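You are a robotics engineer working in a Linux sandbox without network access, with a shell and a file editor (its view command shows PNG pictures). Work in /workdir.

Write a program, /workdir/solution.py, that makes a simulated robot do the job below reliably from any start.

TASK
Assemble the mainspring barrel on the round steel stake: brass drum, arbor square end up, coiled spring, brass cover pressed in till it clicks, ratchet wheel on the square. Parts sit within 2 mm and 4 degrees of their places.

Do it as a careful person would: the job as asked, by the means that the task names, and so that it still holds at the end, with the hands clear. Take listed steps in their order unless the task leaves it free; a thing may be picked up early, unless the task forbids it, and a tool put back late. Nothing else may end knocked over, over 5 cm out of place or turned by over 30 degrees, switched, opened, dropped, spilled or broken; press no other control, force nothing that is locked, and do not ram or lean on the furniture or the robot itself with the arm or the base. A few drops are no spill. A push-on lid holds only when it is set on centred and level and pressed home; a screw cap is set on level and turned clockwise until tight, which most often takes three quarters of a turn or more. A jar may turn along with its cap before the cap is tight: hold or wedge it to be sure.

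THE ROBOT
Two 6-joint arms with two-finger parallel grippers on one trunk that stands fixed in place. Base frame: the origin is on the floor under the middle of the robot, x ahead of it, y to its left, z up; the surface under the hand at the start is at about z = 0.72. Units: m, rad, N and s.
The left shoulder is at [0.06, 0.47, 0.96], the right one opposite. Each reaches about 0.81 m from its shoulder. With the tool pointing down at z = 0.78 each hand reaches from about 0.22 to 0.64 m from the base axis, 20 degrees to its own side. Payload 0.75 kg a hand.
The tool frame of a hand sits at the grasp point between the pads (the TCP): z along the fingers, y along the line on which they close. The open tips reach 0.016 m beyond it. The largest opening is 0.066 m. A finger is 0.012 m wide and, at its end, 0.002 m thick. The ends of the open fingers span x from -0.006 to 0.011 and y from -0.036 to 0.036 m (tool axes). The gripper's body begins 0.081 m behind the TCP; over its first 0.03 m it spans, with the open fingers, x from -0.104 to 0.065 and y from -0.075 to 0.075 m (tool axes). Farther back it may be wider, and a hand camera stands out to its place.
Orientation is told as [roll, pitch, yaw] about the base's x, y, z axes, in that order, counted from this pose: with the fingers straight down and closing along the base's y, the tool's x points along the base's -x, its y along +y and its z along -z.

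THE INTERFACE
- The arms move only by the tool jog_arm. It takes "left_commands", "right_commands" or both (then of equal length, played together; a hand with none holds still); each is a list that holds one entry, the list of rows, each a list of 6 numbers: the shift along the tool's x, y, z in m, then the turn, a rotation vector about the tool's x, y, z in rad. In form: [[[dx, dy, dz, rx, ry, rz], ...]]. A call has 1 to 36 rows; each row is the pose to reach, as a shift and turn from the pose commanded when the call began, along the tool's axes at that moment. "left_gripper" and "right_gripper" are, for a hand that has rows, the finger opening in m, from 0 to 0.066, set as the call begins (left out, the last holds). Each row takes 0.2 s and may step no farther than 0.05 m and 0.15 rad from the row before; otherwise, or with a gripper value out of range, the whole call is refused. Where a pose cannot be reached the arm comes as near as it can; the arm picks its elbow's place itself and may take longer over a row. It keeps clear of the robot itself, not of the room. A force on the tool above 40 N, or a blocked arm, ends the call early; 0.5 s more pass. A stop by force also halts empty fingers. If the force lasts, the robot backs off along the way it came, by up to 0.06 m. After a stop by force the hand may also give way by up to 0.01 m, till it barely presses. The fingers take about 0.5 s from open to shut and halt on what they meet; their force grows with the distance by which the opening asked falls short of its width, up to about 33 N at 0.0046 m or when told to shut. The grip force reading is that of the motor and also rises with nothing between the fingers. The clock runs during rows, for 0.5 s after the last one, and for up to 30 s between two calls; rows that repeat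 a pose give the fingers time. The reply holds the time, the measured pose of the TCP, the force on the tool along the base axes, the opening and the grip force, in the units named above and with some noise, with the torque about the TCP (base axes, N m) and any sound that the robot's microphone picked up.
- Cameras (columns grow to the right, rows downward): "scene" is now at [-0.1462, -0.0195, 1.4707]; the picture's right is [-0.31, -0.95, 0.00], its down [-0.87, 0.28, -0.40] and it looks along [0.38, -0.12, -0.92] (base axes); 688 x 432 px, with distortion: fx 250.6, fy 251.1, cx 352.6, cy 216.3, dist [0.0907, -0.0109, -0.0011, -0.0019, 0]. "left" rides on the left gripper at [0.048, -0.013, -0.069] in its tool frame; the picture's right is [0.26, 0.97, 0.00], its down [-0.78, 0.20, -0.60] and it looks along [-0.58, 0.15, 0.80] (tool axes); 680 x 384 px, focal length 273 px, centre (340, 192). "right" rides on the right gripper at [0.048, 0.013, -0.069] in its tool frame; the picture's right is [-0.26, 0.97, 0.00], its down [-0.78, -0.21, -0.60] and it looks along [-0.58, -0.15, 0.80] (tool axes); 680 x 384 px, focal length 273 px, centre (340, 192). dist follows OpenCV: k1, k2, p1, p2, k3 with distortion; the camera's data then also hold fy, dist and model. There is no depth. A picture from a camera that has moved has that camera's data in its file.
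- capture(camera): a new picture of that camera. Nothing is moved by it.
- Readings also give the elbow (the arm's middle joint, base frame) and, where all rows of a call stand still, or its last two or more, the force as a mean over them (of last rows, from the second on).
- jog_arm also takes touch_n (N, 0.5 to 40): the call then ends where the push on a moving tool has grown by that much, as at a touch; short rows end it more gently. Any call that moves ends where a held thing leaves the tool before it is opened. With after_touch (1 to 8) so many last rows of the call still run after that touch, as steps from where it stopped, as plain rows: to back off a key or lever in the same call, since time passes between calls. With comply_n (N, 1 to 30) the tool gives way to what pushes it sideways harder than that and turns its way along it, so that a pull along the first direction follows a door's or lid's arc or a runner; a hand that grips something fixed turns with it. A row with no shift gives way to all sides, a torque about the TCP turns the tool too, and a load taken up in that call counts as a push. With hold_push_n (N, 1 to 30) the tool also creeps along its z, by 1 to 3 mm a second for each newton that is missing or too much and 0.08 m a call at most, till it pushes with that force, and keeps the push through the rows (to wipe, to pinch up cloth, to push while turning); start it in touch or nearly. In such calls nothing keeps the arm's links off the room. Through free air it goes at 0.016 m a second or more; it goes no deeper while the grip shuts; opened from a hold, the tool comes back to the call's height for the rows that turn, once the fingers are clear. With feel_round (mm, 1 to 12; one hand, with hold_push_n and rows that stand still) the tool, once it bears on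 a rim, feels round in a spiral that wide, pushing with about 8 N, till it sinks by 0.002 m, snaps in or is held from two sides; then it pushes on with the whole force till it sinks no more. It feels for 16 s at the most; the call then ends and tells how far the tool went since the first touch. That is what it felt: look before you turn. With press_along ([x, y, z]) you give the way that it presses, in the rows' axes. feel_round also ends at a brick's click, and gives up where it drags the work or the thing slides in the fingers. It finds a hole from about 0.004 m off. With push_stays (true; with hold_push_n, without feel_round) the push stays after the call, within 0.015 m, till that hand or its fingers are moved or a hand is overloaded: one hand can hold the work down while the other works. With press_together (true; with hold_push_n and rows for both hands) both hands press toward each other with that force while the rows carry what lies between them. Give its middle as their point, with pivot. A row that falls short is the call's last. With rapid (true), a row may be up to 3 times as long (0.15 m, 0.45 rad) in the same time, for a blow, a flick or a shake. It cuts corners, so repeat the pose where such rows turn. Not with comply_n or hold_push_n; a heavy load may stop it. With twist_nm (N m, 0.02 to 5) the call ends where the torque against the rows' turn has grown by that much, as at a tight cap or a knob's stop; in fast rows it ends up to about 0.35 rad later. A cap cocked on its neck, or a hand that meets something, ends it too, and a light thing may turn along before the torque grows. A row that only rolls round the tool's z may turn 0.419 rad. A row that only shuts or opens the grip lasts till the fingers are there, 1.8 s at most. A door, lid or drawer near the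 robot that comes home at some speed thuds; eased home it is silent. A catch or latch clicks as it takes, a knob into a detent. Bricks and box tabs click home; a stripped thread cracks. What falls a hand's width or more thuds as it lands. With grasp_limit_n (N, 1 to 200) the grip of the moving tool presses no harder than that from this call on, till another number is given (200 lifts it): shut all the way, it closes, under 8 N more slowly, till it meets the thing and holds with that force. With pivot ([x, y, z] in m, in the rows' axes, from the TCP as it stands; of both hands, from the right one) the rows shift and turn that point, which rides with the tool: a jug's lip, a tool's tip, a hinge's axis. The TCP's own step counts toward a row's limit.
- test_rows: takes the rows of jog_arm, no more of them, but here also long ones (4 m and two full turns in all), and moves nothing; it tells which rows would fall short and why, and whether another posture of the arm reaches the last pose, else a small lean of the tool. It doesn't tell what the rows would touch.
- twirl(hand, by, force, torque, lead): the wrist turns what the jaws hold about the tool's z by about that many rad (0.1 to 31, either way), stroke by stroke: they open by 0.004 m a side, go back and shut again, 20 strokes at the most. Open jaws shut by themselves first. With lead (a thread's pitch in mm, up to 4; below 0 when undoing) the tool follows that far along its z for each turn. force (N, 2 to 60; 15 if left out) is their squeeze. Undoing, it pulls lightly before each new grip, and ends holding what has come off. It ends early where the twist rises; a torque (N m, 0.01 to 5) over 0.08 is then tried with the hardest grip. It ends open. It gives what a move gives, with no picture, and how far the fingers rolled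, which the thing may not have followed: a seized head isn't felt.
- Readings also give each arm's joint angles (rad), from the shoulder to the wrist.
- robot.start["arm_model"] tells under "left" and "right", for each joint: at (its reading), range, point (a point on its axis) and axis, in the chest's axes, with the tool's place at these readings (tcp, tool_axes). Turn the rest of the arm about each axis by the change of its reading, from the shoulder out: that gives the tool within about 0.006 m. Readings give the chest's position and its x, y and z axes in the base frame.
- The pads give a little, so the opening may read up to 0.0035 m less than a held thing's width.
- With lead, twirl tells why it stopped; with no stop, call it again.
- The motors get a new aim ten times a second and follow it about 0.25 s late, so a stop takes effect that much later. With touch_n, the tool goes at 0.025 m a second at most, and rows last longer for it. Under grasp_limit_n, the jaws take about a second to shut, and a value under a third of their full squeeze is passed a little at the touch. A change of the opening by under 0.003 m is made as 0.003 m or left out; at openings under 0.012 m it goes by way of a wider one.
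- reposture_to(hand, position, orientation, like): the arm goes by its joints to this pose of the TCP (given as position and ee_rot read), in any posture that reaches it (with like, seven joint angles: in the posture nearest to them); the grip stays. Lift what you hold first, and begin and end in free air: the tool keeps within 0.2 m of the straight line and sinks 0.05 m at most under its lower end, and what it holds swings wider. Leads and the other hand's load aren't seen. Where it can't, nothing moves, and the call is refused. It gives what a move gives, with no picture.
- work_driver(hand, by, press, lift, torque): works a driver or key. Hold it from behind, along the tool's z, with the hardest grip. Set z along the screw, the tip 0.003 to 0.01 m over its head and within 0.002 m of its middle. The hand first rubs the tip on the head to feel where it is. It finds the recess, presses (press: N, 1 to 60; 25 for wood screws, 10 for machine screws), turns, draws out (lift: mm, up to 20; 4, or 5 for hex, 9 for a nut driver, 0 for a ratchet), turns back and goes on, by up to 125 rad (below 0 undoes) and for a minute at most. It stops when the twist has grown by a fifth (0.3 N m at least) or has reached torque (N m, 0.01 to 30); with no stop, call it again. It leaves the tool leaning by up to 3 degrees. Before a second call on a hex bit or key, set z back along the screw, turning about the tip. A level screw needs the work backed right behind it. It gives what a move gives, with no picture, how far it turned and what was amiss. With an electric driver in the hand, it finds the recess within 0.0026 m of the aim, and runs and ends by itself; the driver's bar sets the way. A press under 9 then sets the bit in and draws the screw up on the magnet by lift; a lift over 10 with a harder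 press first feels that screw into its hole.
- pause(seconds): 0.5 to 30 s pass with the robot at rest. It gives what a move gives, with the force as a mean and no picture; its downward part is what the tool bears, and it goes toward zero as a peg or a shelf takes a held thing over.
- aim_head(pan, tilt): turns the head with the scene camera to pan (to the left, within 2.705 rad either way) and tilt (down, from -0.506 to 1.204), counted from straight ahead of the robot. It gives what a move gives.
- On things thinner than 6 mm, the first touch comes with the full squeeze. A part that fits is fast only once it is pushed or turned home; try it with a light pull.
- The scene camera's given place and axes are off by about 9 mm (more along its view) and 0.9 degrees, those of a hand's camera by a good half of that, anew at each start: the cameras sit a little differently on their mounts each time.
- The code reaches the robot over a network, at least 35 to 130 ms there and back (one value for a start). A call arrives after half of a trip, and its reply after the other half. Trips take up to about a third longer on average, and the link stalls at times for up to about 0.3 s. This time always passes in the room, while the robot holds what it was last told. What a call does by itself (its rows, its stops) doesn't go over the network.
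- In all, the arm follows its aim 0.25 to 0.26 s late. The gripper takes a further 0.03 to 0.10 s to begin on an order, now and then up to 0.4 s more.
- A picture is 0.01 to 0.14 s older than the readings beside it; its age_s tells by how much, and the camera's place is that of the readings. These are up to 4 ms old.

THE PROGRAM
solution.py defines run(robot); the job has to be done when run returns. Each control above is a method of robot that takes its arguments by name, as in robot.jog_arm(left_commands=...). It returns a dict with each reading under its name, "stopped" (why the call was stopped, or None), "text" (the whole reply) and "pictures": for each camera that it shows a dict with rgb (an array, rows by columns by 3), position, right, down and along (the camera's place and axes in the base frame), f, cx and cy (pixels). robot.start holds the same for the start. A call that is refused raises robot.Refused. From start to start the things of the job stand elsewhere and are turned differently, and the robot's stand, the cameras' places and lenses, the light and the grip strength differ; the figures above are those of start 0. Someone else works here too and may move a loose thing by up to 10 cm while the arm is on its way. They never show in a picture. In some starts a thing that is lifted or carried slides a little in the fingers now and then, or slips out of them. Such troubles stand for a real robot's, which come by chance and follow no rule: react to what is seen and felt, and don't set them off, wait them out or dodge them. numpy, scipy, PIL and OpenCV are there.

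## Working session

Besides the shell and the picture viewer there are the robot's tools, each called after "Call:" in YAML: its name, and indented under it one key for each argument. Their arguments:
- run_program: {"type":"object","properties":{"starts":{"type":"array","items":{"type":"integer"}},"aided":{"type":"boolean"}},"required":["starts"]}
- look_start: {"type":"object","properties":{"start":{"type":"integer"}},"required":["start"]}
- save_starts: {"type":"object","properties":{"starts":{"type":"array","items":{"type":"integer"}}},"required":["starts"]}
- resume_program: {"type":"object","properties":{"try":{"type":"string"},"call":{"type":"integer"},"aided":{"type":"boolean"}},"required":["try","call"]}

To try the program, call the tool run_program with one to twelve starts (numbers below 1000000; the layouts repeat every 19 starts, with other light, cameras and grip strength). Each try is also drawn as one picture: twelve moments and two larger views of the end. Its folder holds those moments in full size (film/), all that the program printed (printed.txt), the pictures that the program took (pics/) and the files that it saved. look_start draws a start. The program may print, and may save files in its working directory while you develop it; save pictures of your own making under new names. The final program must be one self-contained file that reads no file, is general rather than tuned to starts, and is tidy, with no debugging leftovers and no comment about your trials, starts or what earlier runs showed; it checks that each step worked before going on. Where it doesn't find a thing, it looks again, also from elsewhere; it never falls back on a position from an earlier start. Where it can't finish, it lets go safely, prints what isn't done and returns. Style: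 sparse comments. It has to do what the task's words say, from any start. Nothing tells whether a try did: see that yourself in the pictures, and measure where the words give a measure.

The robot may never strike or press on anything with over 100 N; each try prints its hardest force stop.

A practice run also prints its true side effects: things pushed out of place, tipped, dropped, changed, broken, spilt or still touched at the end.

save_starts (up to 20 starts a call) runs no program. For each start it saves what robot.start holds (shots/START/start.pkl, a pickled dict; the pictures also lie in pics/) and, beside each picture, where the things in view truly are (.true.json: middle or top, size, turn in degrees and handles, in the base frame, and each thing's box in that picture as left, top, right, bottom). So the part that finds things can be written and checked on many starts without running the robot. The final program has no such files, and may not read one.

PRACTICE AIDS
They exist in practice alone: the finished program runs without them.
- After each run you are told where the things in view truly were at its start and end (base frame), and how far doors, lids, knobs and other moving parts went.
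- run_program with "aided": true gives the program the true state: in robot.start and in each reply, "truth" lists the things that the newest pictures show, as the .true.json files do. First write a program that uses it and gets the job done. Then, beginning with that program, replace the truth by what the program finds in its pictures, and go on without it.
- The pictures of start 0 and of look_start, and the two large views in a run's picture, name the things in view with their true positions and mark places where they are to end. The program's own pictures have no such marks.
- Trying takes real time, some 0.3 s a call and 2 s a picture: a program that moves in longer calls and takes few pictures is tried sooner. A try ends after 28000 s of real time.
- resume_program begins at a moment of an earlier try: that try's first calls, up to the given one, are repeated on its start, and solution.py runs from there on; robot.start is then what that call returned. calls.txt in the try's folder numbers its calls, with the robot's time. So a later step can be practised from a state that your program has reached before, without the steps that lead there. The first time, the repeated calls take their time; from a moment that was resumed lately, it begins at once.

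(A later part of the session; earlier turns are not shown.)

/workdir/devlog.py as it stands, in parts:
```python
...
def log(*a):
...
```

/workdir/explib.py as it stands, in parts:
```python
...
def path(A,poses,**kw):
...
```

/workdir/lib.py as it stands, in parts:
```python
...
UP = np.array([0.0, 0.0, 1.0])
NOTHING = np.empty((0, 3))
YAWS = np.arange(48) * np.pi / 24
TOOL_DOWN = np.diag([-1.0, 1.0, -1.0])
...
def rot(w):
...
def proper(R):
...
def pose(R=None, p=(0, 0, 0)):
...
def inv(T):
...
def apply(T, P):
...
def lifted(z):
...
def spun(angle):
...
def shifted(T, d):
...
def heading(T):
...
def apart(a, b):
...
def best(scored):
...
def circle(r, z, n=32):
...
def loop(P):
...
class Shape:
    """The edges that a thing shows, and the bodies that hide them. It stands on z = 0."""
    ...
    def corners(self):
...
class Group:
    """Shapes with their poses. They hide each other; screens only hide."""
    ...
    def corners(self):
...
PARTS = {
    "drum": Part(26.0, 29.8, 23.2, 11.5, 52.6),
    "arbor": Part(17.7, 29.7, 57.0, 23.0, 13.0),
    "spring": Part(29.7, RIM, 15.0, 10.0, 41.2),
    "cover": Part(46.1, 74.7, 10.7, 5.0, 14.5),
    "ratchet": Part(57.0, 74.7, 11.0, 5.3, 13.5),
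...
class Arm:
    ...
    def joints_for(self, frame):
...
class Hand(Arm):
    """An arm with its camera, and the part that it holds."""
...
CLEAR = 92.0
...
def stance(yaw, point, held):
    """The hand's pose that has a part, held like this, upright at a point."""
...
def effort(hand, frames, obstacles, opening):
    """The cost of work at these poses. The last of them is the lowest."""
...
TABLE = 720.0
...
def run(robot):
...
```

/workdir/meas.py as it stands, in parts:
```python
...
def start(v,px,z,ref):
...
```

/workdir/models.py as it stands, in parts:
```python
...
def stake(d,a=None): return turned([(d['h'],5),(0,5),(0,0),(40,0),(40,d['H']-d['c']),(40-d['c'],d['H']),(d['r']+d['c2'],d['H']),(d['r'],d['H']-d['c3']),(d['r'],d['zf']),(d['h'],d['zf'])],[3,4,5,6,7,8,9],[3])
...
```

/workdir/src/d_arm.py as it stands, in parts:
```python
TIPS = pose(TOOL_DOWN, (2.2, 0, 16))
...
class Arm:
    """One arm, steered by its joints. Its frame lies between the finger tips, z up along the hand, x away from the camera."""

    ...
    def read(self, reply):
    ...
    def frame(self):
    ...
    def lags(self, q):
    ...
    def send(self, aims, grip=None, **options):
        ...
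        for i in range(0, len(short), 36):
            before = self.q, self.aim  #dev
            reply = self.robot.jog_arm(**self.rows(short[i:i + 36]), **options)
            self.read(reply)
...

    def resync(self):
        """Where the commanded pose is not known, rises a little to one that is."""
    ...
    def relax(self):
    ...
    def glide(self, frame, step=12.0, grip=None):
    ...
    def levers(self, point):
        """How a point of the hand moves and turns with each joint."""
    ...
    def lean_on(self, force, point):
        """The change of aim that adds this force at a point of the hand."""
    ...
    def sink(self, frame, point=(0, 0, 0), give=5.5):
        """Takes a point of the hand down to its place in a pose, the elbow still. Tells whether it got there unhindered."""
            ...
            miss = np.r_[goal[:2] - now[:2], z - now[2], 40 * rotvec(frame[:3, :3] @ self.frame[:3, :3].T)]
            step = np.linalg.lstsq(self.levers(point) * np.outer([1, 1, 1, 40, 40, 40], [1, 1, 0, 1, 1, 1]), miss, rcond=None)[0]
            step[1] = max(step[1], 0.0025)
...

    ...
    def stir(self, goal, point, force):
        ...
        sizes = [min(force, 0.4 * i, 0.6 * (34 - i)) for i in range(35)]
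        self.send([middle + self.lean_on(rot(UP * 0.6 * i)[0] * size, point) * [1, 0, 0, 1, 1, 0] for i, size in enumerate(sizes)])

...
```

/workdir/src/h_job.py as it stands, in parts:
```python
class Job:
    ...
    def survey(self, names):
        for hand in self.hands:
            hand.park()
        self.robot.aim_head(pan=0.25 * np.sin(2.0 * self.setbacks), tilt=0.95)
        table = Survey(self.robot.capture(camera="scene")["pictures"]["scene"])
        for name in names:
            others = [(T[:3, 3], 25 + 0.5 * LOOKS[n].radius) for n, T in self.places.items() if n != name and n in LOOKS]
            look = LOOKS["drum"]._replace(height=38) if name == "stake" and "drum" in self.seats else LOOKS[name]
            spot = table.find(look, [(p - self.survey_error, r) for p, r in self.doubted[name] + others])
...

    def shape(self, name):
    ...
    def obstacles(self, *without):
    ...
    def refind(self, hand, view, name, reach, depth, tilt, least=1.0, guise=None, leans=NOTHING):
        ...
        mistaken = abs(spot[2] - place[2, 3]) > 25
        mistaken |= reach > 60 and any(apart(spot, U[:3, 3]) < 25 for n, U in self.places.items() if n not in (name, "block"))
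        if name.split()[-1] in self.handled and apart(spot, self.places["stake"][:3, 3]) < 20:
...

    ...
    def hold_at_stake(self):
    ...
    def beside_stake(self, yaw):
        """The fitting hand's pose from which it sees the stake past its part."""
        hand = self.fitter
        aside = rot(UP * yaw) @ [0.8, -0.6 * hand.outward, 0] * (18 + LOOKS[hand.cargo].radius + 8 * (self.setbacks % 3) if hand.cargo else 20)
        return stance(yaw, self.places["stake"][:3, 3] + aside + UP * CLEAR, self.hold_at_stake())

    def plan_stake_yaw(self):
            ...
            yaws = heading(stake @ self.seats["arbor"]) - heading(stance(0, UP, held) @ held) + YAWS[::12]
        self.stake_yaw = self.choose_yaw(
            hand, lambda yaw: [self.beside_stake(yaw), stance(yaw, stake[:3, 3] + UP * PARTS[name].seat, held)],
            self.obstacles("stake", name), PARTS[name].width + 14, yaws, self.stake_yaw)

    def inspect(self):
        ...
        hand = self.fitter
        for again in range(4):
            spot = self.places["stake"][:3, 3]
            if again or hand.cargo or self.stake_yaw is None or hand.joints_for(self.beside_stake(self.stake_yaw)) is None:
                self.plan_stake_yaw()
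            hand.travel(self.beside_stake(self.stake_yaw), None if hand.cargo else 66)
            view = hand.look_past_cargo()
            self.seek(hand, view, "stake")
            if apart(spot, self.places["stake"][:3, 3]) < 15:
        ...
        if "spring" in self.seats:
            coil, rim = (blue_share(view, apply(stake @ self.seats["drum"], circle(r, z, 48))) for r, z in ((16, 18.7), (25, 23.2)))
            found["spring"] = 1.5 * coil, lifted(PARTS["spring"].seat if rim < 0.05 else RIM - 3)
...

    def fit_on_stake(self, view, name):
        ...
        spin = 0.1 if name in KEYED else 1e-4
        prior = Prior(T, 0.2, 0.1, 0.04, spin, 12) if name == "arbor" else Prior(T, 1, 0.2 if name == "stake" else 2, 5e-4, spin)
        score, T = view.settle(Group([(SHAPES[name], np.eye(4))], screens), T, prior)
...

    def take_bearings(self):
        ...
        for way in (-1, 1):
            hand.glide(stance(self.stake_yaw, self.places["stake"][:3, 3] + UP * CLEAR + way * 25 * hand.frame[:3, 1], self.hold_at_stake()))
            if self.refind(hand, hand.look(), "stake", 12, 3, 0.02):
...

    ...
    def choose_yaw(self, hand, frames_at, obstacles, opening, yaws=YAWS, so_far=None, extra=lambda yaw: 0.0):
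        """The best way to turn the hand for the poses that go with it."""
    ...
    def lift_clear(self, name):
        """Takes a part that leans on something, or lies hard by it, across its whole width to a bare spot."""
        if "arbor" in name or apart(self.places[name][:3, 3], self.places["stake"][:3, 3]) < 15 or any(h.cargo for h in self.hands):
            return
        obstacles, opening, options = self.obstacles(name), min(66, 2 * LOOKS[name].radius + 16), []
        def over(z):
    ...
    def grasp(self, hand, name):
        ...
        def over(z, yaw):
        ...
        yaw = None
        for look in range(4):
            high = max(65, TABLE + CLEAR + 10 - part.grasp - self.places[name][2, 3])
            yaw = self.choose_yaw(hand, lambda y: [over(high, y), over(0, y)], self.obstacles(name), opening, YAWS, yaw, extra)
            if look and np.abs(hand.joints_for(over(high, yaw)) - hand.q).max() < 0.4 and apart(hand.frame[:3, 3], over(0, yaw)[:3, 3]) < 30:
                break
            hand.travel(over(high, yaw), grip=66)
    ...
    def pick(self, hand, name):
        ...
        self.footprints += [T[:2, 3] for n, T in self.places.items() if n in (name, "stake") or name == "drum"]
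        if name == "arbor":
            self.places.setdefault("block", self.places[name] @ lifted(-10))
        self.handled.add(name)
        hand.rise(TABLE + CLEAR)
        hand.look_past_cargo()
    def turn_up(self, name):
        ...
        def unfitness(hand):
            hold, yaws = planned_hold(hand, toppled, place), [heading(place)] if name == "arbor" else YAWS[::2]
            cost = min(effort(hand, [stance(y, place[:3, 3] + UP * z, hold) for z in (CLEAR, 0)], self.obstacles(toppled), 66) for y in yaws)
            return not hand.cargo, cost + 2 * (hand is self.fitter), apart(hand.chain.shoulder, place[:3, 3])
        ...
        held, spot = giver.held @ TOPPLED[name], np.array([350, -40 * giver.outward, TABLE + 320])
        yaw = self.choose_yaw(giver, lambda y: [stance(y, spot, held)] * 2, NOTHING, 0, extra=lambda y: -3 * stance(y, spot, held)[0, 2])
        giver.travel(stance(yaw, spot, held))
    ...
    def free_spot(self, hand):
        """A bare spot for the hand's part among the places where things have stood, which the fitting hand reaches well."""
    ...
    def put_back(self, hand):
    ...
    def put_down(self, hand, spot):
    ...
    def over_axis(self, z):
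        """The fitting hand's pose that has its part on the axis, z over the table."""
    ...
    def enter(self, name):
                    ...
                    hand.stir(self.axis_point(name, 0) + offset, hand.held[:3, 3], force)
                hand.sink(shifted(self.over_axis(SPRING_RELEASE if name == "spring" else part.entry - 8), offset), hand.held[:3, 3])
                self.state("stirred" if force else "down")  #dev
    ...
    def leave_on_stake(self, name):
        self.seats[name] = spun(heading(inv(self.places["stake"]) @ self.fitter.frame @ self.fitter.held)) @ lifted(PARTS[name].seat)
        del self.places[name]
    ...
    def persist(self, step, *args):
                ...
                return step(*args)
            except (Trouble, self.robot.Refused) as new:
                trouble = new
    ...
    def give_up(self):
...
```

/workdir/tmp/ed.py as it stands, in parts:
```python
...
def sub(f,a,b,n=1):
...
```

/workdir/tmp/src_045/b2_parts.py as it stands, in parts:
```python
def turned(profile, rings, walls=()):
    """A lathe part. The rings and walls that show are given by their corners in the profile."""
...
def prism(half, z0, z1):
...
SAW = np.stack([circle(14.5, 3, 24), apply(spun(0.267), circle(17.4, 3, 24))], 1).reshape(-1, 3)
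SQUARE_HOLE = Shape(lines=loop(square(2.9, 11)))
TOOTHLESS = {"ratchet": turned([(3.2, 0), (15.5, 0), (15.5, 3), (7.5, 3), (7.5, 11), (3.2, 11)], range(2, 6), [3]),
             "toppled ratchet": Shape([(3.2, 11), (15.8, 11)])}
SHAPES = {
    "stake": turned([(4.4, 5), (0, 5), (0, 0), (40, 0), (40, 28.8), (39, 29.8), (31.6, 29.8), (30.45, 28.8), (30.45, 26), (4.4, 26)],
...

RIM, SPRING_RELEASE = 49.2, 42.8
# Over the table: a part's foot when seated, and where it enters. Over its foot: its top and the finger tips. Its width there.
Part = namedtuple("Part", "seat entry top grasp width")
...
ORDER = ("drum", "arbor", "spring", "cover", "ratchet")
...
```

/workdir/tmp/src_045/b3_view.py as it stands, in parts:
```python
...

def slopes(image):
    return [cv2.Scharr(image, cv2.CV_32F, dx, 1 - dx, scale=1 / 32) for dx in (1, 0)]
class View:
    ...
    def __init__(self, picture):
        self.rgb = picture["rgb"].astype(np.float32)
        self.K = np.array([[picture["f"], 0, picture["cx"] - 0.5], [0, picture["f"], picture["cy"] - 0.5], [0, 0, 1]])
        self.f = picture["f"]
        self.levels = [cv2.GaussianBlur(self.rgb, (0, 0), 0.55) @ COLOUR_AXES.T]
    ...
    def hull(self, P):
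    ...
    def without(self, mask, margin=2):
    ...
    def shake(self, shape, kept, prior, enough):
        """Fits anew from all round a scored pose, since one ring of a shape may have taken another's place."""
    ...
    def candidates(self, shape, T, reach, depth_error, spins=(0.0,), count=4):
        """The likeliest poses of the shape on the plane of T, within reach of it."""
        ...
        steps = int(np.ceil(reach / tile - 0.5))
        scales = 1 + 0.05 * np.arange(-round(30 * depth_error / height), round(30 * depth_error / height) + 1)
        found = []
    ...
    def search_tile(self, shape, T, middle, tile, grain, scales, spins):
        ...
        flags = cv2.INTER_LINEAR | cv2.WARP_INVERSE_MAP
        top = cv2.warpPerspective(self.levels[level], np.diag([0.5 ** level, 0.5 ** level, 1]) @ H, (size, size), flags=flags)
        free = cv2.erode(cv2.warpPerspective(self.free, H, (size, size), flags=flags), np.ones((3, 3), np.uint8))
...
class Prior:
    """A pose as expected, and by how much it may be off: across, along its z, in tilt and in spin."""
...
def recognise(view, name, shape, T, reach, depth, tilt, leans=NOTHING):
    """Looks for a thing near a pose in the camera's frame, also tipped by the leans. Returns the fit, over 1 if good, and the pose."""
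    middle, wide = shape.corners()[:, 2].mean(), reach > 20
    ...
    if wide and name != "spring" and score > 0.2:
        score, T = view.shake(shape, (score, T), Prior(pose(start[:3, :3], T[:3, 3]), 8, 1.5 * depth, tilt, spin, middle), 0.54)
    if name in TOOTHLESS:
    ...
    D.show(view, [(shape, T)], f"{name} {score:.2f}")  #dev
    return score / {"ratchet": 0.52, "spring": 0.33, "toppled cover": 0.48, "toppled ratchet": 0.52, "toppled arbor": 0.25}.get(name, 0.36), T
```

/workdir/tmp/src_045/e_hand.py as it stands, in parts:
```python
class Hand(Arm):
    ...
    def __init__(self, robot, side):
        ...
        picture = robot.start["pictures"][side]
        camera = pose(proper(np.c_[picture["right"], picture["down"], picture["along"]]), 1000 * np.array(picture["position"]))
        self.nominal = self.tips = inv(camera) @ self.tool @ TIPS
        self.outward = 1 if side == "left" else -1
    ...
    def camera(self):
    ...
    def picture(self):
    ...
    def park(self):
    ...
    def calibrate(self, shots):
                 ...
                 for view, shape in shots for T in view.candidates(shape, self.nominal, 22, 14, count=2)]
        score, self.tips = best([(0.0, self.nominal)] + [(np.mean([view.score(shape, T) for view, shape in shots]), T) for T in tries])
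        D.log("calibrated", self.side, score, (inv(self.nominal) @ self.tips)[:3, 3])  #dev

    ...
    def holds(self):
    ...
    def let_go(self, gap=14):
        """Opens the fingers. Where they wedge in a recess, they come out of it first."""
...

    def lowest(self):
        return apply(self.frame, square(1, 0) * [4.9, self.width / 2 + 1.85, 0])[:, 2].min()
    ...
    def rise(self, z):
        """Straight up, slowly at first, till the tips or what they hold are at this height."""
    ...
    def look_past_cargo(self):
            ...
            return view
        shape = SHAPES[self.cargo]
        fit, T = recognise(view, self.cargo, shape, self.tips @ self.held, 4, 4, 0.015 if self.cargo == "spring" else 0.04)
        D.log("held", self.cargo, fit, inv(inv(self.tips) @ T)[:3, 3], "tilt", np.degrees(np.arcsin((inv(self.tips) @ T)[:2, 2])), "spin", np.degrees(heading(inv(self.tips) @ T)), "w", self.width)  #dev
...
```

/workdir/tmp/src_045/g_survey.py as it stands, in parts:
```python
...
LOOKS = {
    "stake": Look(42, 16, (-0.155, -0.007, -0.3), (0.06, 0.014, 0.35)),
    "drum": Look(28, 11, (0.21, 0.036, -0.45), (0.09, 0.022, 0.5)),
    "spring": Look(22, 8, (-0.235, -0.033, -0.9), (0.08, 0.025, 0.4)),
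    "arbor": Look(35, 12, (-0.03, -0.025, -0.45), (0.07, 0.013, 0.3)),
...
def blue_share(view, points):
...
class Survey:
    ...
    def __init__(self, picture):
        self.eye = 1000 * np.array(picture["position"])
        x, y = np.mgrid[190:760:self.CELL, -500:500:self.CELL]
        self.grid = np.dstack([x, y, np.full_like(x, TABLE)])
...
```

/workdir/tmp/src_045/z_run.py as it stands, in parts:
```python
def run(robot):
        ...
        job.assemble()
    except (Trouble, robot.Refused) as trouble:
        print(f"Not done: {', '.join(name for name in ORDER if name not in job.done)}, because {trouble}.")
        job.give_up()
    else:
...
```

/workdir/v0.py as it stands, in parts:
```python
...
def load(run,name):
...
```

```bash
cd /workdir; cat > tmp/far.py <<'EOF'
import sys,pickle,numpy as np
sys.path.insert(0,'/workdir')
import lib
from lib import *
class R: pass
r=R(); r.start=pickle.load(open('shots/0/start.pkl','rb'))
h=Hand(r,'right')
print(h.chain.range, h.chain.links, h.chain.shoulder, h.chain.wrist_in_tool)
for name in ('cover','drum'):
  for d in (660,680,700,720,740,760):
    p=h.chain.shoulder+d*np.array([np.cos(.55),np.sin(.55),0]); p[2]=720
    out=[]
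    for lean in (0.45,0.62,0.75,0.9,1.05):
        held=inv(pose(rot([0, lean, 0]), (-2.5, 0, PARTS[name].grasp)))
        high=max(65, TABLE + CLEAR + 10 - PARTS[name].grasp - 720)
        c=[(effort(h,[stance(y,p+UP*z,held) for z in (high,0)],NOTHING,27),y) for y in YAWS]
        cc,y=min(c)
        q=h.joints_for(stance(y,p,held))
        out.append('%5.1f(%d) %s'%(cc,sum(x[0]<np.inf for x in c),'' if cc==np.inf else np.round(q[[2,3,4,5]],1)))
    print(name,d,' | '.join(out))
EOF
python3 tmp/far.py
```

```text
[[-3.05  3.05]
 [-1.82  1.22]
 [ 0.03  3.11]
 [-3.05  3.05]
 [-1.83  2.2 ]
 [-3.05  3.05]] (np.float64(305.90006538083634), np.float64(300.03213161259913)) [  60.  -470.1  959.9] [  -0.14    0.02 -199.71]
cover 660   0.8(8) [ 0.8 -0.3  0.8 -2.5] |   0.3(11) [0.9 0.6 0.7 2. ] |   0.2(11) [0.9 0.9 0.8 1.6] |   0.3(11) [1.  1.2 0.8 1.4] |   1.4(10) [ 1.1 -1.5  0.8 -1.1]
cover 680   inf(0)  |   0.6(7) [0.8 0.5 0.7 2.2] |   0.4(9) [0.9 0.8 0.7 1.8] |   0.7(9) [1.  1.2 0.7 1.5] |   2.3(8) [ 1.1 -1.6  0.6 -1.1]
cover 700   inf(0)  |   5.4(2) [ 0.8 -0.2  0.6 -2.8] |   1.7(5) [0.9 0.7 0.5 2.2] |   2.4(7) [ 1.  -1.2  0.4 -1.6] |   3.9(7) [ 1.1 -1.7  0.5 -1.1]
cover 720   inf(0)  |   inf(0)  |   inf(0)  |   6.1(3) [ 0.9 -0.9  0.2 -2.1] |  14.5(2) [1.1 2.4 0.2 0.6]
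cover 740   inf(0)  |   inf(0)  |   inf(0)  |   inf(0)  |   inf(0) 
cover 760   inf(0)  |   inf(0)  |   inf(0)  |   inf(0)  |   inf(0) 
drum 660   0.8(8) [ 0.8 -0.3  0.8 -2.5] |   0.3(11) [0.9 0.6 0.7 2. ] |   0.2(12) [0.9 0.9 0.8 1.7] |   0.3(12) [1.  1.2 0.8 1.4] |   0.9(11) [1.  1.4 0.8 1.1]
drum 680   inf(0)  |   0.6(8) [0.8 0.5 0.7 2.2] |   0.4(9) [0.9 0.8 0.7 1.8] |   0.6(9) [1.  1.2 0.7 1.5] |   1.4(9) [1.  1.5 0.7 1.2]
drum 700   inf(0)  |   2.7(3) [0.8 0.3 0.6 2.7] |   1.4(6) [ 0.8 -0.7  0.6 -2.1] |   1.4(8) [0.9 1.1 0.5 1.6] |   3.9(7) [ 1.1 -1.7  0.5 -1.1]
drum 720   inf(0)  |   inf(0)  |   inf(0)  |   4.5(4) [0.9 1.  0.3 2. ] |   7.7(4) [1.  1.9 0.3 1.1]
drum 740   inf(0)  |   inf(0)  |   inf(0)  |   inf(0)  |   inf(0) 
drum 760   inf(0)  |   inf(0)  |   inf(0)  |   inf(0)  |   inf(0) 
```

```bash
cd /workdir; cat > tmp/slips.py <<'EOF'
import sys,glob,pickle,numpy as np,re
sys.path.insert(0,'/workdir')
N={'toothed barrel drum':'drum','barrel arbor':'arbor','coiled mainspring':'spring','ratchet wheel':'ratchet','barrel cover':'cover'}
n=0
for f in sorted(glob.glob('runs/0[234]*/rec.pkl')):
    if int(f.split('/')[1][:3]) not in (21,22,23,25,27,34,39,44,45,46): continue
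    try: R=pickle.load(open(f,'rb'))
    except Exception as e: continue
    L=R['log']; n+=1
    marks={}
    for l in open(f.replace('rec.pkl','log.txt')):
        w=l.split()
        if '=====' in l: marks[int(w[0])]=w[2]
    part=None
    for i,(nm,kw,r,t) in enumerate(L):
        part=marks.get(i,part)
        if r.get('stopped') and 'held' in str(r['stopped']):
            side='left' if 'left_commands' in kw else 'right'
            z=r[side+'_position'][2]*1000-720
            after=None
            for j in range(i+1,min(i+14,len(L))):
                for t in L[j][2].get('truth',[]):
                    if N.get(t['name'])==part and L[j][0]=='capture' and after is None: after=(np.round(np.array(t['centre'])*1000),t.get('tilt'))
            print(f.split('/')[1],part,'call',i,'tcp z %.0f'%z,'rows',len(kw[side+'_commands'][0]),after)
print(n)
EOF
python3 tmp/slips.py
```

```text
021_start44 cover call 215 tcp z 110 rows 9 (array([ 432., -122.,  725.]), 0)
021_start53 cover call 177 tcp z 107 rows 9 (array([498., 190., 725.]), 0)
021_start53 ratchet call 257 tcp z 116 rows 12 (array([384.,  59., 725.]), 180)
022_start59 cover call 205 tcp z 118 rows 12 (array([441., -54., 725.]), 0)
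023_start73 cover call 172 tcp z 88 rows 9 (array([328., 142., 725.]), 0)
023_start75 cover call 207 tcp z 88 rows 9 (array([427., -92., 725.]), 0)
023_start75 cover call 233 tcp z 44 rows 7 (array([398.,  23., 725.]), 0)
025_start69 spring call 124 tcp z 75 rows 7 (array([345.,  76., 727.]), 0)
025_start79 cover call 285 tcp z 117 rows 17 (array([346., 155., 725.]), 0)
027_start79 cover call 209 tcp z 112 rows 8 (array([341.,  75., 725.]), 180)
027_start90 ratchet call 242 tcp z 112 rows 9 (array([460., -68., 725.]), 180)
027_start92 drum call 34 tcp z 85 rows 10 (array([444., 206., 731.]), 0)
027_start92 spring call 136 tcp z 80 rows 9 (array([283.,  43., 727.]), 0)
027_start97 cover call 272 tcp z 82 rows 9 (array([412., -39., 725.]), 0)
027_start97 cover call 297 tcp z 124 rows 14 (array([482.,  42., 727.]), 4)
027_start97 ratchet call 375 tcp z 95 rows 9 (array([449.,  50., 726.]), 0)
034_start127 cover call 219 tcp z 125 rows 36 (array([369., -11., 725.]), 0)
034_start127 cover call 286 tcp z 129 rows 36 (array([394.,   0., 740.]), 47)
034_start98 cover call 172 tcp z 30 rows 7 None
034_start98 cover call 231 tcp z 80 rows 9 (array([291.,  84., 725.]), 0)
039_start139 drum call 54 tcp z 49 rows 4 (array([423.,  18., 731.]), 0)
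039_start140 drum call 37 tcp z 82 rows 9 None
039_start141 spring call 133 tcp z 130 rows 10 (array([411.,  91., 727.]), 0)
039_start147 cover call 201 tcp z 34 rows 7 (array([ 422., -181.,  725.]), 0)
039_start149 spring call 123 tcp z 86 rows 10 (array([291.,  44., 727.]), 0)
044_start151 drum call 34 tcp z 111 rows 9 (array([403., 122., 731.]), 0)
044_start151 cover call 208 tcp z 35 rows 7 (array([430., -90., 725.]), 0)
044_start154 cover call 196 tcp z 111 rows 12 (array([424., -44., 725.]), 0)
044_start155 cover call 220 tcp z 38 rows 7 (array([299.,  80., 725.]), 0)
044_start156 drum call 38 tcp z 89 rows 10 (array([479., 104., 731.]), 0)
044_start160 cover call 181 tcp z 41 rows 7 (array([302.,  15., 725.]), 0)
045_start163 spring call 167 tcp z 101 rows 9 (array([ 527., -226.,  727.]), 0)
045_start163 cover call 288 tcp z 111 rows 9 (array([327.,  59., 725.]), 0)
045_start165 spring call 119 tcp z 86 rows 9 (array([426., 149., 727.]), 0)
045_start165 cover call 302 tcp z 76 rows 9 (array([ 430., -129.,  725.]), 0)
045_start168 spring call 152 tcp z 38 rows 7 (array([284.,  43., 727.]), 0)
045_start169 ratchet call 230 tcp z 115 rows 17 (array([380.,  53., 726.]), 0)
046_start175 cover call 256 tcp z 33 rows 7 (array([379.,  92., 725.]), 0)
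046_start178 cover call 160 tcp z 83 rows 9 None
046_start178 ratchet call 241 tcp z 95 rows 8 None
046_start178 ratchet call 265 tcp z 124 rows 9 None
046_start179 drum call 49 tcp z 88 rows 10 (array([402., -97., 731.]), 0)
046_start183 spring call 114 tcp z 35 rows 10 (array([ 337., -210.,  727.]), 0)
046_start184 drum call 34 tcp z 85 rows 9 (array([313.,  52., 731.]), 0)
046_start184 spring call 134 tcp z 78 rows 9 (array([426., 147., 727.]), 0)
116
```

```bash
cd /workdir; grep -h calibrated runs/04[456]*/log.txt | awk '{print $4}' | sort -n | awk '{a[NR]=$1} END{print a[1],a[2],a[3],a[int(NR/2)],a[NR]}'; python3 -m pyflakes --version; python3 -m pycodestyle --version; python3 - <<'EOF'
import glob
for f in sorted(glob.glob('/workdir/src/*.py')):
    for i,l in enumerate(open(f)):
        if len(l.rstrip())>125 and '#dev' not in l: print(f[13:],i+1,len(l.rstrip()))
EOF
```

```text
0.74 0.76 0.76 0.89 0.96
b2_parts.py 31 133
b2_parts.py 33 136
b2_parts.py 35 136
b2_parts.py 38 128
b2_parts.py 39 136
b2_parts.py 44 138
b2_parts.py 51 146
b2_parts.py 56 126
b3_view.py 174 126
b3_view.py 222 135
b3_view.py 240 128
b3_view.py 245 142
d_arm.py 8 126
d_arm.py 134 129
d_arm.py 174 131
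e_hand.py 7 127
e_hand.py 39 135
g_survey.py 48 132
h_job.py 55 126
h_job.py 95 143
h_job.py 123 132
h_job.py 137 129
h_job.py 151 141
h_job.py 187 132
h_job.py 235 127
h_job.py 236 141
h_job.py 278 141
h_job.py 287 137
h_job.py 401 132
h_job.py 440 133
python3.13: No module named pyflakes
python3.13: No module named pycodestyle
```

```bash
cd /workdir; cp -r src tmp/src_046; cat replay.py; python3 - <<'EOF'
import glob
for f in sorted(glob.glob('/workdir/src/*.py')):
    for i,l in enumerate(open(f)):
        if 120<len(l.rstrip())<=125 and '#dev' not in l: print(f[13:],i+1,l.rstrip())
EOF
```

```text
import pickle,numpy as np,re
from lib import *
import devlog as D
from viz import draw,sheet
class Fake:
    def __init__(s,run):
        s.R=pickle.load(open(f'/workdir/runs/{run}/rec.pkl','rb')); s.start=s.R['start']; s.log=s.R['log']; s.hands={}
    def hand(s,side):
        if side not in s.hands:
            h=Hand(s,side); shots=[(View(s.start['pictures'][side]),h.width)]
            for n,kw,r,t in s.log:
                if n=='capture' and kw['camera']==side and len(shots)<3:
                    h.read(r) if side+'_position' in r else None
                    shots.append((View(r['pictures'][side]),w))
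                if side+'_gripper_width' in r: w=1000*r[side+'_gripper_width']
            h.calibrate(shots); s.hands[side]=h
        return s.hands[side]
    def at(s,i):
        "state at the capture logged as call i"
        n,kw,r,t=s.log[i-1]; side=kw['camera']; h=s.hand(side)
        h.read([x[2] for x in s.log[:i] if side+'_position' in x[2]][-1]); s.capture=lambda camera:r
        s.truth={t['name']:t for x in [s.start]+[y[2] for y in s.log[:i]] for t in x.get('truth',[])}
        return h,h.look()
b3_view.py 230         starts += view.candidates(plain, T @ lifted(middle) @ pose(rot(way)) @ lifted(-middle), reach, depth, spins[::2], 2)
d_arm.py 128         """Takes a point of the hand down to its place in a pose, the elbow still. Tells whether it got there unhindered."""
d_arm.py 163             self.send([np.where(step == 0, self.aim, self.q + step + push - np.where(step > 0, *self.lags(self.q)))] * 2)
e_hand.py 48             rest.free |= view.free & view.hull(apply(self.tips @ self.held, np.vstack([circle(4.5, 45), circle(5.5, 58)])))
e_hand.py 109         fit, T = recognise(view, self.cargo, shape, self.tips @ self.held, 4, 4, 0.015 if self.cargo == "spring" else 0.04)
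g_survey.py 3 # A thing's radius and middle height; its tint against the table's (red over blue, green, lightness) and that tint's spread.
g_survey.py 47         rays = (self.grid - self.eye).reshape(-1, 3) @ proper(np.c_[picture["right"], picture["down"], picture["along"]])
h_job.py 25             others = [(T[:3, 3], 25 + 0.5 * LOOKS[n].radius) for n, T in self.places.items() if n != name and n in LOOKS]
h_job.py 68         """Looks for a thing far and wide. One that has been in the fingers may lie either way up, or lean on something."""
h_job.py 79                 view = view.without(view.hull(apply(inv(hand.camera) @ self.places["stake"], self.shape("stake").corners())))
h_job.py 112             if again or hand.cargo or self.stake_yaw is None or hand.joints_for(self.beside_stake(self.stake_yaw)) is None:
h_job.py 179         """The effort at the stake with the ratchet wheel turned to the arbor's square, if it is picked up at this yaw."""
h_job.py 182         return min(effort(self.fitter, [stance(yaw + turn, stake[:3, 3] + UP * z, held) for z in (CLEAR, 57)], NOTHING, 0)
h_job.py 302         """A bare spot for the hand's part among the places where things have stood, which the fitting hand reaches well."""
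h_job.py 321         bare = origin[2] < TABLE + 15 and hand.cargo != "arbor" and apart(self.obstacles(hand.cargo).T, origin).min() > 50
```

```bash
cd /workdir; cat > tmp/e2.py <<'EOF'
import sys
sys.path.insert(0,'tmp')
from ed import sub

# parts
sub('b2_parts.py', '''TOOTHLESS = {"ratchet": turned([(3.2, 0), (15.5, 0), (15.5, 3), (7.5, 3), (7.5, 11), (3.2, 11)], range(2, 6), [3]),
''', '''TOOTHLESS = {"ratchet": turned([(3.2, 0), (15.5, 0), (15.5, 3), (7.5, 3), (7.5, 11), (3.2, 11)], range(2, 6), [3]),
''')
s=open('src/b2_parts.py').read()
a=s.index('SHAPES = {'); b=s.index('RIM, SPRING_RELEASE')
s=s[:a]+'''ARBOR_SHANK = [(0, 0), (4, 0), (4, 12), (7, 12), (7, 26.5), (5.5, 28.5), (4, 28.5), (4, 39.3)]
SHAPES = {
    "stake": turned([(4.4, 5), (0, 5), (0, 0), (40, 0), (40, 28.8), (39, 29.8), (31.6, 29.8), (30.45, 28.8),
                     (30.45, 26), (4.4, 26)], range(3, 10), [3]),
    "drum": turned([(4.3, 0), (29, 0), (29, 4.7), (26.3, 4.7), (26.3, 23.2), (23.9, 23.2), (23.9, 20), (22, 20),
                    (22, 3.8), (4.8, 3.8)], range(3, 10), [3]),
    "arbor": turned(ARBOR_SHANK + [(0, 39.3)], range(1, 8), [1, 3, 6]) + prism(2.65, 39.3, 57),
    "spring": turned([(9.2, 0), (20.2, 0), (20.2, 15), (9.2, 15)], range(4), [1]),
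    "cover": turned([(4.05, 0), (23.3, 0), (23.3, 2.6), (8.95, 2.6), (7.9, 3.65), (7.9, 10.7), (4.05, 10.7)],
                    range(1, 7), [4]),
    "ratchet": turned([(0, 0), (14.3, 0), (14.3, 3), (7.5, 3), (7.5, 11), (0, 11)], [3, 4], [3])
    + Shape(lines=loop(SAW)) + SQUARE_HOLE,
    "block": prism(30, 0, 22),
}
ARBOR_OVER_BLOCK = Group([(SHAPES["arbor"], np.eye(4))], [(SHAPES["block"], lifted(-10))])
# The pose of a part that has fallen over, on its place.
TOPPLED = {
    "cover": pose(TOOL_DOWN, UP * 10.7),
    "ratchet": pose(TOOL_DOWN, UP * 11),
    "arbor": pose(rot([0, -np.pi / 2, 0]), (28.5, 0, 7)),
}
SHAPES.update({
    "arbor in block": Group([(SHAPES["arbor"], np.eye(4)), (SHAPES["block"], lifted(-10))]),
    "cover hub": Shape([(7.9, 10.7)]),
    "ratchet hub": Shape([(7.5, 11)]),
    "toppled cover": turned([(4.05, 8.1), (23.3, 8.1), (23.3, 10.7), (4.05, 10.7)], range(1, 4)),
    "toppled ratchet": Shape(lines=loop(apply(TOPPLED["ratchet"], SAW * [1, 1, 0]))),
    "toppled arbor": Group([(turned(ARBOR_SHANK + [(3, 39.3), (3, 57), (0, 57)], (1, 3, 4, 7, 9), (1, 3, 6, 8)),
                             TOPPLED["arbor"])]),
})
# The share of a shape's edges that has to show for it to count as seen.
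SEEN = {"stake": 0.36, "drum": 0.36, "arbor": 0.36, "spring": 0.33, "cover": 0.36, "ratchet": 0.52,
        "toppled cover": 0.48, "toppled ratchet": 0.52, "toppled arbor": 0.25}

'''+s[b:]
s=s.replace('''# Over the table: a part's foot when seated, and where it enters. Over its foot: its top and the finger tips. Its width there.''',
'''# Over the table: a part's foot when seated, and where it enters. Over its foot: its top, and the finger tips.''')
open('src/b2_parts.py','w').write(s)

# view
sub('b3_view.py', '''        scales = 1 + 0.05 * np.arange(-round(30 * depth_error / height), round(30 * depth_error / height) + 1)''',
'''        scales = 1 + 0.05 * np.arange(-round(30 * depth_error / height), round(30 * depth_error / height) + 1)''')
sub('b3_view.py', '''        top = cv2.warpPerspective(self.levels[level], np.diag([0.5 ** level, 0.5 ** level, 1]) @ H, (size, size), flags=flags)''',
'''        shrink = np.diag([0.5 ** level, 0.5 ** level, 1])
        top = cv2.warpPerspective(self.levels[level], shrink @ H, (size, size), flags=flags)''')
sub('b3_view.py', '''    """Looks for a thing near a pose in the camera's frame, also tipped by the leans. Returns the fit, over 1 if good, and the pose."""''',
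'''    """Looks for a thing near a pose, also tipped by the leans. Returns the fit, over 1 if good, and the pose."""''')
sub('b3_view.py', '''        starts += view.candidates(plain, T @ lifted(middle) @ pose(rot(way)) @ lifted(-middle), reach, depth, spins[::2], 2)''',
'''        tipped = T @ lifted(middle) @ pose(rot(way)) @ lifted(-middle)
        starts += view.candidates(plain, tipped, reach, depth, spins[::2], 2)''')
sub('b3_view.py', '''        score, T = view.shake(shape, (score, T), Prior(pose(start[:3, :3], T[:3, 3]), 8, 1.5 * depth, tilt, spin, middle), 0.54)''',
'''        prior = Prior(pose(start[:3, :3], T[:3, 3]), 8, 1.5 * depth, tilt, spin, middle)
        score, T = view.shake(shape, (score, T), prior, 0.54)''')
sub('b3_view.py', '''    return score / {"ratchet": 0.52, "spring": 0.33, "toppled cover": 0.48, "toppled ratchet": 0.52, "toppled arbor": 0.25}.get(name, 0.36), T''',
'''    return score / SEEN[name], T''')

# arm
sub('d_arm.py', '''    """One arm, steered by its joints. Its frame lies between the finger tips, z up along the hand, x away from the camera."""''',
'''    """One arm, steered by its joints. Its frame lies between the finger tips: z up the hand, x from the camera."""''')
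sub('d_arm.py', '''        """Takes a point of the hand down to its place in a pose, the elbow still. Tells whether it got there unhindered."""''',
'''        """Takes a point of the hand down to its place in a pose, the elbow still. Tells whether it got there."""''')
sub('d_arm.py', '''            step = np.linalg.lstsq(self.levers(point) * np.outer([1, 1, 1, 40, 40, 40], [1, 1, 0, 1, 1, 1]), miss, rcond=None)[0]''',
'''            levers = self.levers(point) * np.outer([1, 1, 1, 40, 40, 40], [1, 1, 0, 1, 1, 1])
            step = np.linalg.lstsq(levers, miss, rcond=None)[0]''')
sub('d_arm.py', '''            before = self.q
            self.send([np.where(step == 0, self.aim, self.q + step + push - np.where(step > 0, *self.lags(self.q)))] * 2)''',
'''            before, lag = self.q, np.where(step > 0, *self.lags(self.q))
            self.send([np.where(step == 0, self.aim, self.q + step + push - lag)] * 2)''')
sub('d_arm.py', '''        self.send([middle + self.lean_on(rot(UP * 0.6 * i)[0] * size, point) * [1, 0, 0, 1, 1, 0] for i, size in enumerate(sizes)])''',
'''        pushes = [rot(UP * 0.6 * i)[0] * size for i, size in enumerate(sizes)]
        self.send([middle + self.lean_on(push, point) * [1, 0, 0, 1, 1, 0] for push in pushes])''')

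# hand
sub('e_hand.py', '''        camera = pose(proper(np.c_[picture["right"], picture["down"], picture["along"]]), 1000 * np.array(picture["position"]))
        self.nominal = self.tips = inv(camera) @ self.tool @ TIPS''', '''        self.nominal = self.tips = inv(camera_pose(picture)) @ self.tool @ TIPS''')
sub('b3_view.py', '''def slopes(image):''', '''def camera_pose(picture):
    axes = np.c_[picture["right"], picture["down"], picture["along"]]
    return pose(proper(axes), 1000 * np.array(picture["position"]))


def slopes(image):''')
sub('e_hand.py', '''        score, self.tips = best([(0.0, self.nominal)] + [(np.mean([view.score(shape, T) for view, shape in shots]), T) for T in tries])
        D.log("calibrated", self.side, score, (inv(self.nominal) @ self.tips)[:3, 3])  #dev''',
'''        scored = [(np.mean([view.score(shape, T) for view, shape in shots]), T) for T in tries]
        self.tips = best([(0.0, self.nominal)] + scored)[1]
        D.log("calibrated", self.side, best(scored)[0], (inv(self.nominal) @ self.tips)[:3, 3])  #dev''')
sub('e_hand.py', '''            rest.free |= view.free & view.hull(apply(self.tips @ self.held, np.vstack([circle(4.5, 45), circle(5.5, 58)])))''',
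'''            square_end = np.vstack([circle(4.5, 45), circle(5.5, 58)])
            rest.free |= view.free & view.hull(apply(self.tips @ self.held, square_end))''')
sub('e_hand.py', '''        shape = SHAPES[self.cargo]
        fit, T = recognise(view, self.cargo, shape, self.tips @ self.held, 4, 4, 0.015 if self.cargo == "spring" else 0.04)''',
'''        shape, tilt = SHAPES[self.cargo], 0.015 if self.cargo == "spring" else 0.04
        fit, T = recognise(view, self.cargo, shape, self.tips @ self.held, 4, 4, tilt)''')
sub('e_hand.py', '''    def lowest(self):''', '''    def set_down(self):
        """Lowers the part onto whatever is under it, and lets go."""
        self.sink(shifted(self.frame, UP * (TABLE - 35 - self.frame[2, 3])))
        self.relax()
        self.let_go()

    def lowest(self):''')

# survey
sub('g_survey.py', '''# A thing's radius and middle height; its tint against the table's (red over blue, green, lightness) and that tint's spread.''',
'''# A thing's radius and middle height; its tint against the table's (red over blue, green, lightness) and its spread.''')
sub('g_survey.py', '''        self.eye = 1000 * np.array(picture["position"])
''', '''        camera = camera_pose(picture)
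        self.eye = camera[:3, 3]
''')
sub('g_survey.py', '''        rays = (self.grid - self.eye).reshape(-1, 3) @ proper(np.c_[picture["right"], picture["down"], picture["along"]])
        K = np.array([[picture["f"], 0, picture["cx"] - 0.5], [0, picture.get("fy", picture["f"]), picture["cy"] - 0.5], [0, 0, 1]])
        uv = cv2.projectPoints(rays, np.zeros(3), np.zeros(3), K, np.array(picture.get("dist", np.zeros(5)), float))[0]''',
'''        rays = (self.grid - self.eye).reshape(-1, 3) @ camera[:3, :3]
        distortion = np.array(picture.get("dist", np.zeros(5)), float)
        uv = cv2.projectPoints(rays, np.zeros(3), np.zeros(3), camera_matrix(picture), distortion)[0]''')
sub('b3_view.py', '''def slopes(image):''', '''def camera_matrix(picture):
    fx, fy = picture["f"], picture.get("fy", picture["f"])
    return np.array([[fx, 0, picture["cx"] - 0.5], [0, fy, picture["cy"] - 0.5], [0, 0, 1]])


def slopes(image):''')
sub('b3_view.py', '''        self.K = np.array([[picture["f"], 0, picture["cx"] - 0.5], [0, picture["f"], picture["cy"] - 0.5], [0, 0, 1]])
        self.f = picture["f"]''', '''        self.K, self.f = camera_matrix(picture), picture["f"]''')

# job
sub('h_job.py', '''            others = [(T[:3, 3], 25 + 0.5 * LOOKS[n].radius) for n, T in self.places.items() if n != name and n in LOOKS]''',
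'''            others = [(T[:3, 3], 25 + 0.5 * LOOKS[n].radius)
                      for n, T in self.places.items() if n != name and n in LOOKS]''')
sub('h_job.py', '''        mistaken |= reach > 60 and any(apart(spot, U[:3, 3]) < 25 for n, U in self.places.items() if n not in (name, "block"))''',
'''        if reach > 60:
            mistaken |= any(apart(spot, U[:3, 3]) < 25 for n, U in self.places.items() if n not in (name, "block"))''')
sub('h_job.py', '''        """Looks for a thing far and wide. One that has been in the fingers may lie either way up, or lean on something."""''',
'''        """Looks for a thing far and wide. One that has been in the fingers may lie either way up, or aslant."""''')
sub('h_job.py', '''                view = view.without(view.hull(apply(inv(hand.camera) @ self.places["stake"], self.shape("stake").corners())))''',
'''                stack = apply(inv(hand.camera) @ self.places["stake"], self.shape("stake").corners())
                view = view.without(view.hull(stack))''')
sub('h_job.py', '''        aside = rot(UP * yaw) @ [0.8, -0.6 * hand.outward, 0] * (18 + LOOKS[hand.cargo].radius + 8 * (self.setbacks % 3) if hand.cargo else 20)''',
'''        gap = 18 + LOOKS[hand.cargo].radius + 8 * (self.setbacks % 3) if hand.cargo else 20
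        aside = rot(UP * yaw) @ [0.8, -0.6 * hand.outward, 0] * gap''')
sub('h_job.py', '''            if again or hand.cargo or self.stake_yaw is None or hand.joints_for(self.beside_stake(self.stake_yaw)) is None:''',
'''            planned = self.stake_yaw is not None and hand.joints_for(self.beside_stake(self.stake_yaw)) is not None
            if again or hand.cargo or not planned:''')
sub('h_job.py', '''            coil, rim = (blue_share(view, apply(stake @ self.seats["drum"], circle(r, z, 48))) for r, z in ((16, 18.7), (25, 23.2)))''',
'''            drum = stake @ self.seats["drum"]
            coil, rim = (blue_share(view, apply(drum, circle(r, z, 48))) for r, z in ((16, 18.7), (25, 23.2)))''')
sub('h_job.py', '''        prior = Prior(T, 0.2, 0.1, 0.04, spin, 12) if name == "arbor" else Prior(T, 1, 0.2 if name == "stake" else 2, 5e-4, spin)''',
'''        if name == "arbor":
            prior = Prior(T, 0.2, 0.1, 0.04, spin, 12)
        else:
            prior = Prior(T, 1, 0.2 if name == "stake" else 2, 5e-4, spin)''')
sub('h_job.py', '''            hand.glide(stance(self.stake_yaw, self.places["stake"][:3, 3] + UP * CLEAR + way * 25 * hand.frame[:3, 1], self.hold_at_stake()))''',
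'''            spot = self.places["stake"][:3, 3] + UP * CLEAR + way * 25 * hand.frame[:3, 1]
            hand.glide(stance(self.stake_yaw, spot, self.hold_at_stake()))''')
sub('h_job.py', '''        """The effort at the stake with the ratchet wheel turned to the arbor's square, if it is picked up at this yaw."""''',
'''        """The effort of setting the ratchet wheel on the arbor's square, if it is picked up at this yaw."""''')
sub('h_job.py', '''        return min(effort(self.fitter, [stance(yaw + turn, stake[:3, 3] + UP * z, held) for z in (CLEAR, 57)], NOTHING, 0)
                   for turn in YAWS[::12])''',
'''        points = [stake[:3, 3] + UP * z for z in (CLEAR, PARTS["ratchet"].seat)]
        return min(effort(self.fitter, [stance(yaw + turn, p, held) for p in points], NOTHING, 0)
                   for turn in YAWS[::12])''')
sub('h_job.py', '''        if "arbor" in name or apart(self.places[name][:3, 3], self.places["stake"][:3, 3]) < 15 or any(h.cargo for h in self.hands):
            return''', '''        on_stake = apart(self.places[name][:3, 3], self.places["stake"][:3, 3]) < 15
        if "arbor" in name or on_stake or any(hand.cargo for hand in self.hands):
            return''')
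sub('h_job.py', '''        for look in range(4):
            high = max(65, TABLE + CLEAR + 10 - part.grasp - self.places[name][2, 3])
            yaw = self.choose_yaw(hand, lambda y: [over(high, y), over(0, y)], self.obstacles(name), opening, YAWS, yaw, extra)
            if look and np.abs(hand.joints_for(over(high, yaw)) - hand.q).max() < 0.4 and apart(hand.frame[:3, 3], over(0, yaw)[:3, 3]) < 30:
                break''', '''        for again in range(4):
            high = max(65, TABLE + CLEAR + 10 - part.grasp - self.places[name][2, 3])
            yaw = self.choose_yaw(
                hand, lambda y: [over(high, y), over(0, y)], self.obstacles(name), opening, YAWS, yaw, extra)
            way = np.abs(hand.joints_for(over(high, yaw)) - hand.q).max()
            if again and way < 0.4 and apart(hand.frame[:3, 3], over(0, yaw)[:3, 3]) < 30:
                break''')
sub('h_job.py', '''            cost = min(effort(hand, [stance(y, place[:3, 3] + UP * z, hold) for z in (CLEAR, 0)], self.obstacles(toppled), 66) for y in yaws)''',
'''            ways = [[stance(y, place[:3, 3] + UP * z, hold) for z in (CLEAR, 0)] for y in yaws]
            cost = min(effort(hand, frames, self.obstacles(toppled), 66) for frames in ways)''')
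sub('h_job.py', '''        yaw = self.choose_yaw(giver, lambda y: [stance(y, spot, held)] * 2, NOTHING, 0, extra=lambda y: -3 * stance(y, spot, held)[0, 2])''',
'''        yaw = self.choose_yaw(
            giver, lambda y: [stance(y, spot, held)] * 2, NOTHING, 0, extra=lambda y: -3 * stance(y, spot, held)[0, 2])''')
sub('h_job.py', '''        """A bare spot for the hand's part among the places where things have stood, which the fitting hand reaches well."""''',
'''        """A bare spot for the hand's part, among the places where things have stood and within easy reach."""''')
sub('h_job.py', '''        bare = origin[2] < TABLE + 15 and hand.cargo != "arbor" and apart(self.obstacles(hand.cargo).T, origin).min() > 50
        self.put_down(hand, origin if bare else self.free_spot(hand))''',
'''        bare = origin[2] < TABLE + 15 and apart(self.obstacles(hand.cargo).T, origin).min() > 50
        self.put_down(hand, origin if bare and hand.cargo != "arbor" else self.free_spot(hand))''')
sub('h_job.py', '''                hand.sink(shifted(self.over_axis(SPRING_RELEASE if name == "spring" else part.entry - 8), offset), hand.held[:3, 3])''',
'''                inside = self.over_axis(SPRING_RELEASE if name == "spring" else part.entry - 8)
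                hand.sink(shifted(inside, offset), hand.held[:3, 3])''')
sub('h_job.py', '''        self.seats[name] = spun(heading(inv(self.places["stake"]) @ self.fitter.frame @ self.fitter.held)) @ lifted(PARTS[name].seat)''',
'''        turn = heading(inv(self.places["stake"]) @ self.fitter.frame @ self.fitter.held)
        self.seats[name] = spun(turn) @ lifted(PARTS[name].seat)''')
sub('h_job.py', '''            except (Trouble, self.robot.Refused) as new:''', '''            except (Trouble, self.robot.Refused, np.linalg.LinAlgError) as new:''')
sub('h_job.py', '''        for hand in self.hands:
            with contextlib.suppress(Trouble, self.robot.Refused):
                hand.resync()
                hand.rise(TABLE + CLEAR)
                if hand.holds():
                    self.put_back(hand)
                hand.park()''', '''        """Puts down what the hands hold, on a bare spot or else where they are, and takes them away."""
        for hand in self.hands:
            for put in (self.put_back, Hand.set_down, None):
                with contextlib.suppress(Exception):
                    hand.resync()
                    hand.rise(TABLE + CLEAR)
                    if not hand.holds():
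                        hand.park()
                    elif put:
                        put(hand)''')
sub('z_run.py', '''    except (Trouble, robot.Refused) as trouble:
        print(f"Not done: {', '.join(name for name in ORDER if name not in job.done)}, because {trouble}.")
        job.give_up()''', '''    except Exception as trouble:
        D.log("GIVE UP", __import__("traceback").format_exc())  #dev
        job.give_up()
        print(f"Not done: {', '.join(name for name in ORDER if name not in job.done)}, because {trouble}.")''')
EOF
python3 tmp/e2.py && python3 build.py && python3 - <<'EOF'
import glob
for f in sorted(glob.glob('/workdir/src/*.py')):
    for i,l in enumerate(open(f)):
        if 120<len(l.rstrip()) and '#dev' not in l: print(f[13:],i+1,l.rstrip())
EOF
cat devlog.py
```

```text
import numpy as np, time
np.set_printoptions(precision=2,suppress=True,linewidth=200)
F=None; IMS=[]; ROBOT=None; MOVES=[]
def fmt(x):
    if isinstance(x,(float,np.floating)): return f'{x:.2f}'
    if isinstance(x,np.ndarray): return '['+' '.join(f'{v:.1f}' for v in x.ravel())+']'
    return str(x)
def log(*a):
    if F: F.write(f'{len(ROBOT.log):3d} '+' '.join(map(fmt,a))+'\n'); F.flush()
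def show(view,items,text):
    if F:
        from viz import draw
        try: IMS.append(draw(view,items,220,f'{len(ROBOT.log)} {text}'))
        except Exception as e: pass
def extra(r): return [l for l in r['text'].split('\n') if l and not l.startswith(('time_s','left_','right_','chest','head','left joints','right joints'))]
def truth(n):
    from dev import NAMES
    t=ROBOT.truth.get(NAMES[n.split()[-1]]) if ROBOT else None
    return t and (np.array(t['centre'])*1000,t['tilt'],t['yaw'])
from dev import NAMES
def wrap_run(robot,go):
    global F,ROBOT
    from dev import Rec
    from viz import sheet
    import traceback
    ROBOT=Rec(robot); F=open('log.txt','w'); t=time.time()
    try: go(ROBOT)
    except Exception as e:
        log('EXC',traceback.format_exc()); print('EXC',repr(e))
    finally:
        ROBOT.save(MOVES)
        if IMS: sheet(IMS,8,'fits.png')
        log('real',time.time()-t)

import pickle
def checkpoint(job,name):
    if not F: return
    rs=[job,*job.hands]; r=job.robot; reps=[h.reply for h in job.hands]
    for o in rs: o.robot=None
    for h in job.hands: h.reply=None
    pickle.dump(job,open(f'ck_{name}_{len(ROBOT.log)}.pkl','wb'))
    for o in rs: o.robot=r
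    for h,x in zip(job.hands,reps): h.reply=x
def restore(robot,run,name):
    import glob
    job=pickle.load(open(glob.glob(f'/workdir/runs/{run}/ck_{name}_*.pkl')[0],'rb'))
    for o in [job,*job.hands]: o.robot=robot
    r=robot.pause(seconds=0.5)
    for h in job.hands: h.read(r)
    return job
```

```bash
cd /workdir; cat dev.py | head -50
```

```text
import pickle, numpy as np
class Rec:
    """records every call"""
    def __init__(s,robot):
        s._r=robot; s.start=robot.start; s.Refused=robot.Refused; s.log=[]; s.truth={}; s.tag=None; s._note(robot.start)
    def _note(s,r):
        for t in r.get('truth',[]): s.truth[t['name']]=t
    def __getattr__(s,n):
        f=getattr(s._r,n)
        def g(**kw):
            r=f(**kw); s._note(r); s.log.append((n,kw,r,s.tag)); return r
        return g
    def save(s,extra=None):
        pickle.dump(dict(start=s.start,log=s.log,extra=extra),open('rec.pkl','wb'))
NAMES=dict(drum='toothed barrel drum',arbor='barrel arbor',spring='coiled mainspring',cover='barrel cover',ratchet='ratchet wheel',stake='round steel stake',block='arbor block')
```

```bash
cd /workdir; cat > tmp/same.py <<'EOF'
import sys,pickle,numpy as np,io,contextlib
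sys.path.insert(0,'/workdir')
import lib, devlog as D
class Differ(BaseException): pass
class Refused(Exception): pass
class Replay:
    Refused=Refused
    def __init__(s,run):
        R=pickle.load(open(f'/workdir/runs/{run}/rec.pkl','rb')); s.start=R['start']; s.rec=R['log']; s.log=[]; s.truth={}; s.worst=0
    def __getattr__(s,n):
        def g(**kw):
            m,k,r,t=s.rec[len(s.log)]
            if m!=n or k.keys()!=kw.keys(): raise Differ(len(s.log),m,n)
            for a in k:
                if not isinstance(k[a],str):
                    if np.shape(k[a])!=np.shape(kw[a]): raise Differ(len(s.log),'shape')
                    s.worst=max(s.worst,np.abs(np.array(k[a])-np.array(kw[a])).max())
            s.log.append(1); return r
        return g
def one(run):
    r=Replay(run); D.ROBOT=r
    out=io.StringIO()
    try:
        with contextlib.redirect_stdout(out): lib.run(r)
    except Differ as e: return run,'DIFFER',e.args,r.worst
    return run,len(r.log),len(r.rec),r.worst,out.getvalue().splitlines()[-1]
if __name__=='__main__':
    from multiprocessing import Pool
    import cv2; cv2.setNumThreads(1)
    with Pool(4) as p:
        for x in p.imap(one,sys.argv[1:]): print(x,flush=True)
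EOF
nproc; OMP_NUM_THREADS=1 OPENBLAS_NUM_THREADS=1 timeout 570 python3 tmp/same.py 046_start174 046_start175 046_start178 046_start179 046_start181 046_start183 046_start184 046_start185
```

```text
2
('046_start174', 327, 327, 0, 'The barrel is assembled.')
('046_start175', 409, 409, 0, 'The barrel is assembled.')
('046_start178', 315, 315, 0, 'The barrel is assembled.')
('046_start179', 373, 373, 0, 'The barrel is assembled.')
('046_start181', 430, 430, 0, 'The barrel is assembled.')
('046_start183', 359, 359, 0, 'The barrel is assembled.')
('046_start184', 343, 343, 0, 'The barrel is assembled.')
('046_start185', 327, 327, 0, 'The barrel is assembled.')
```

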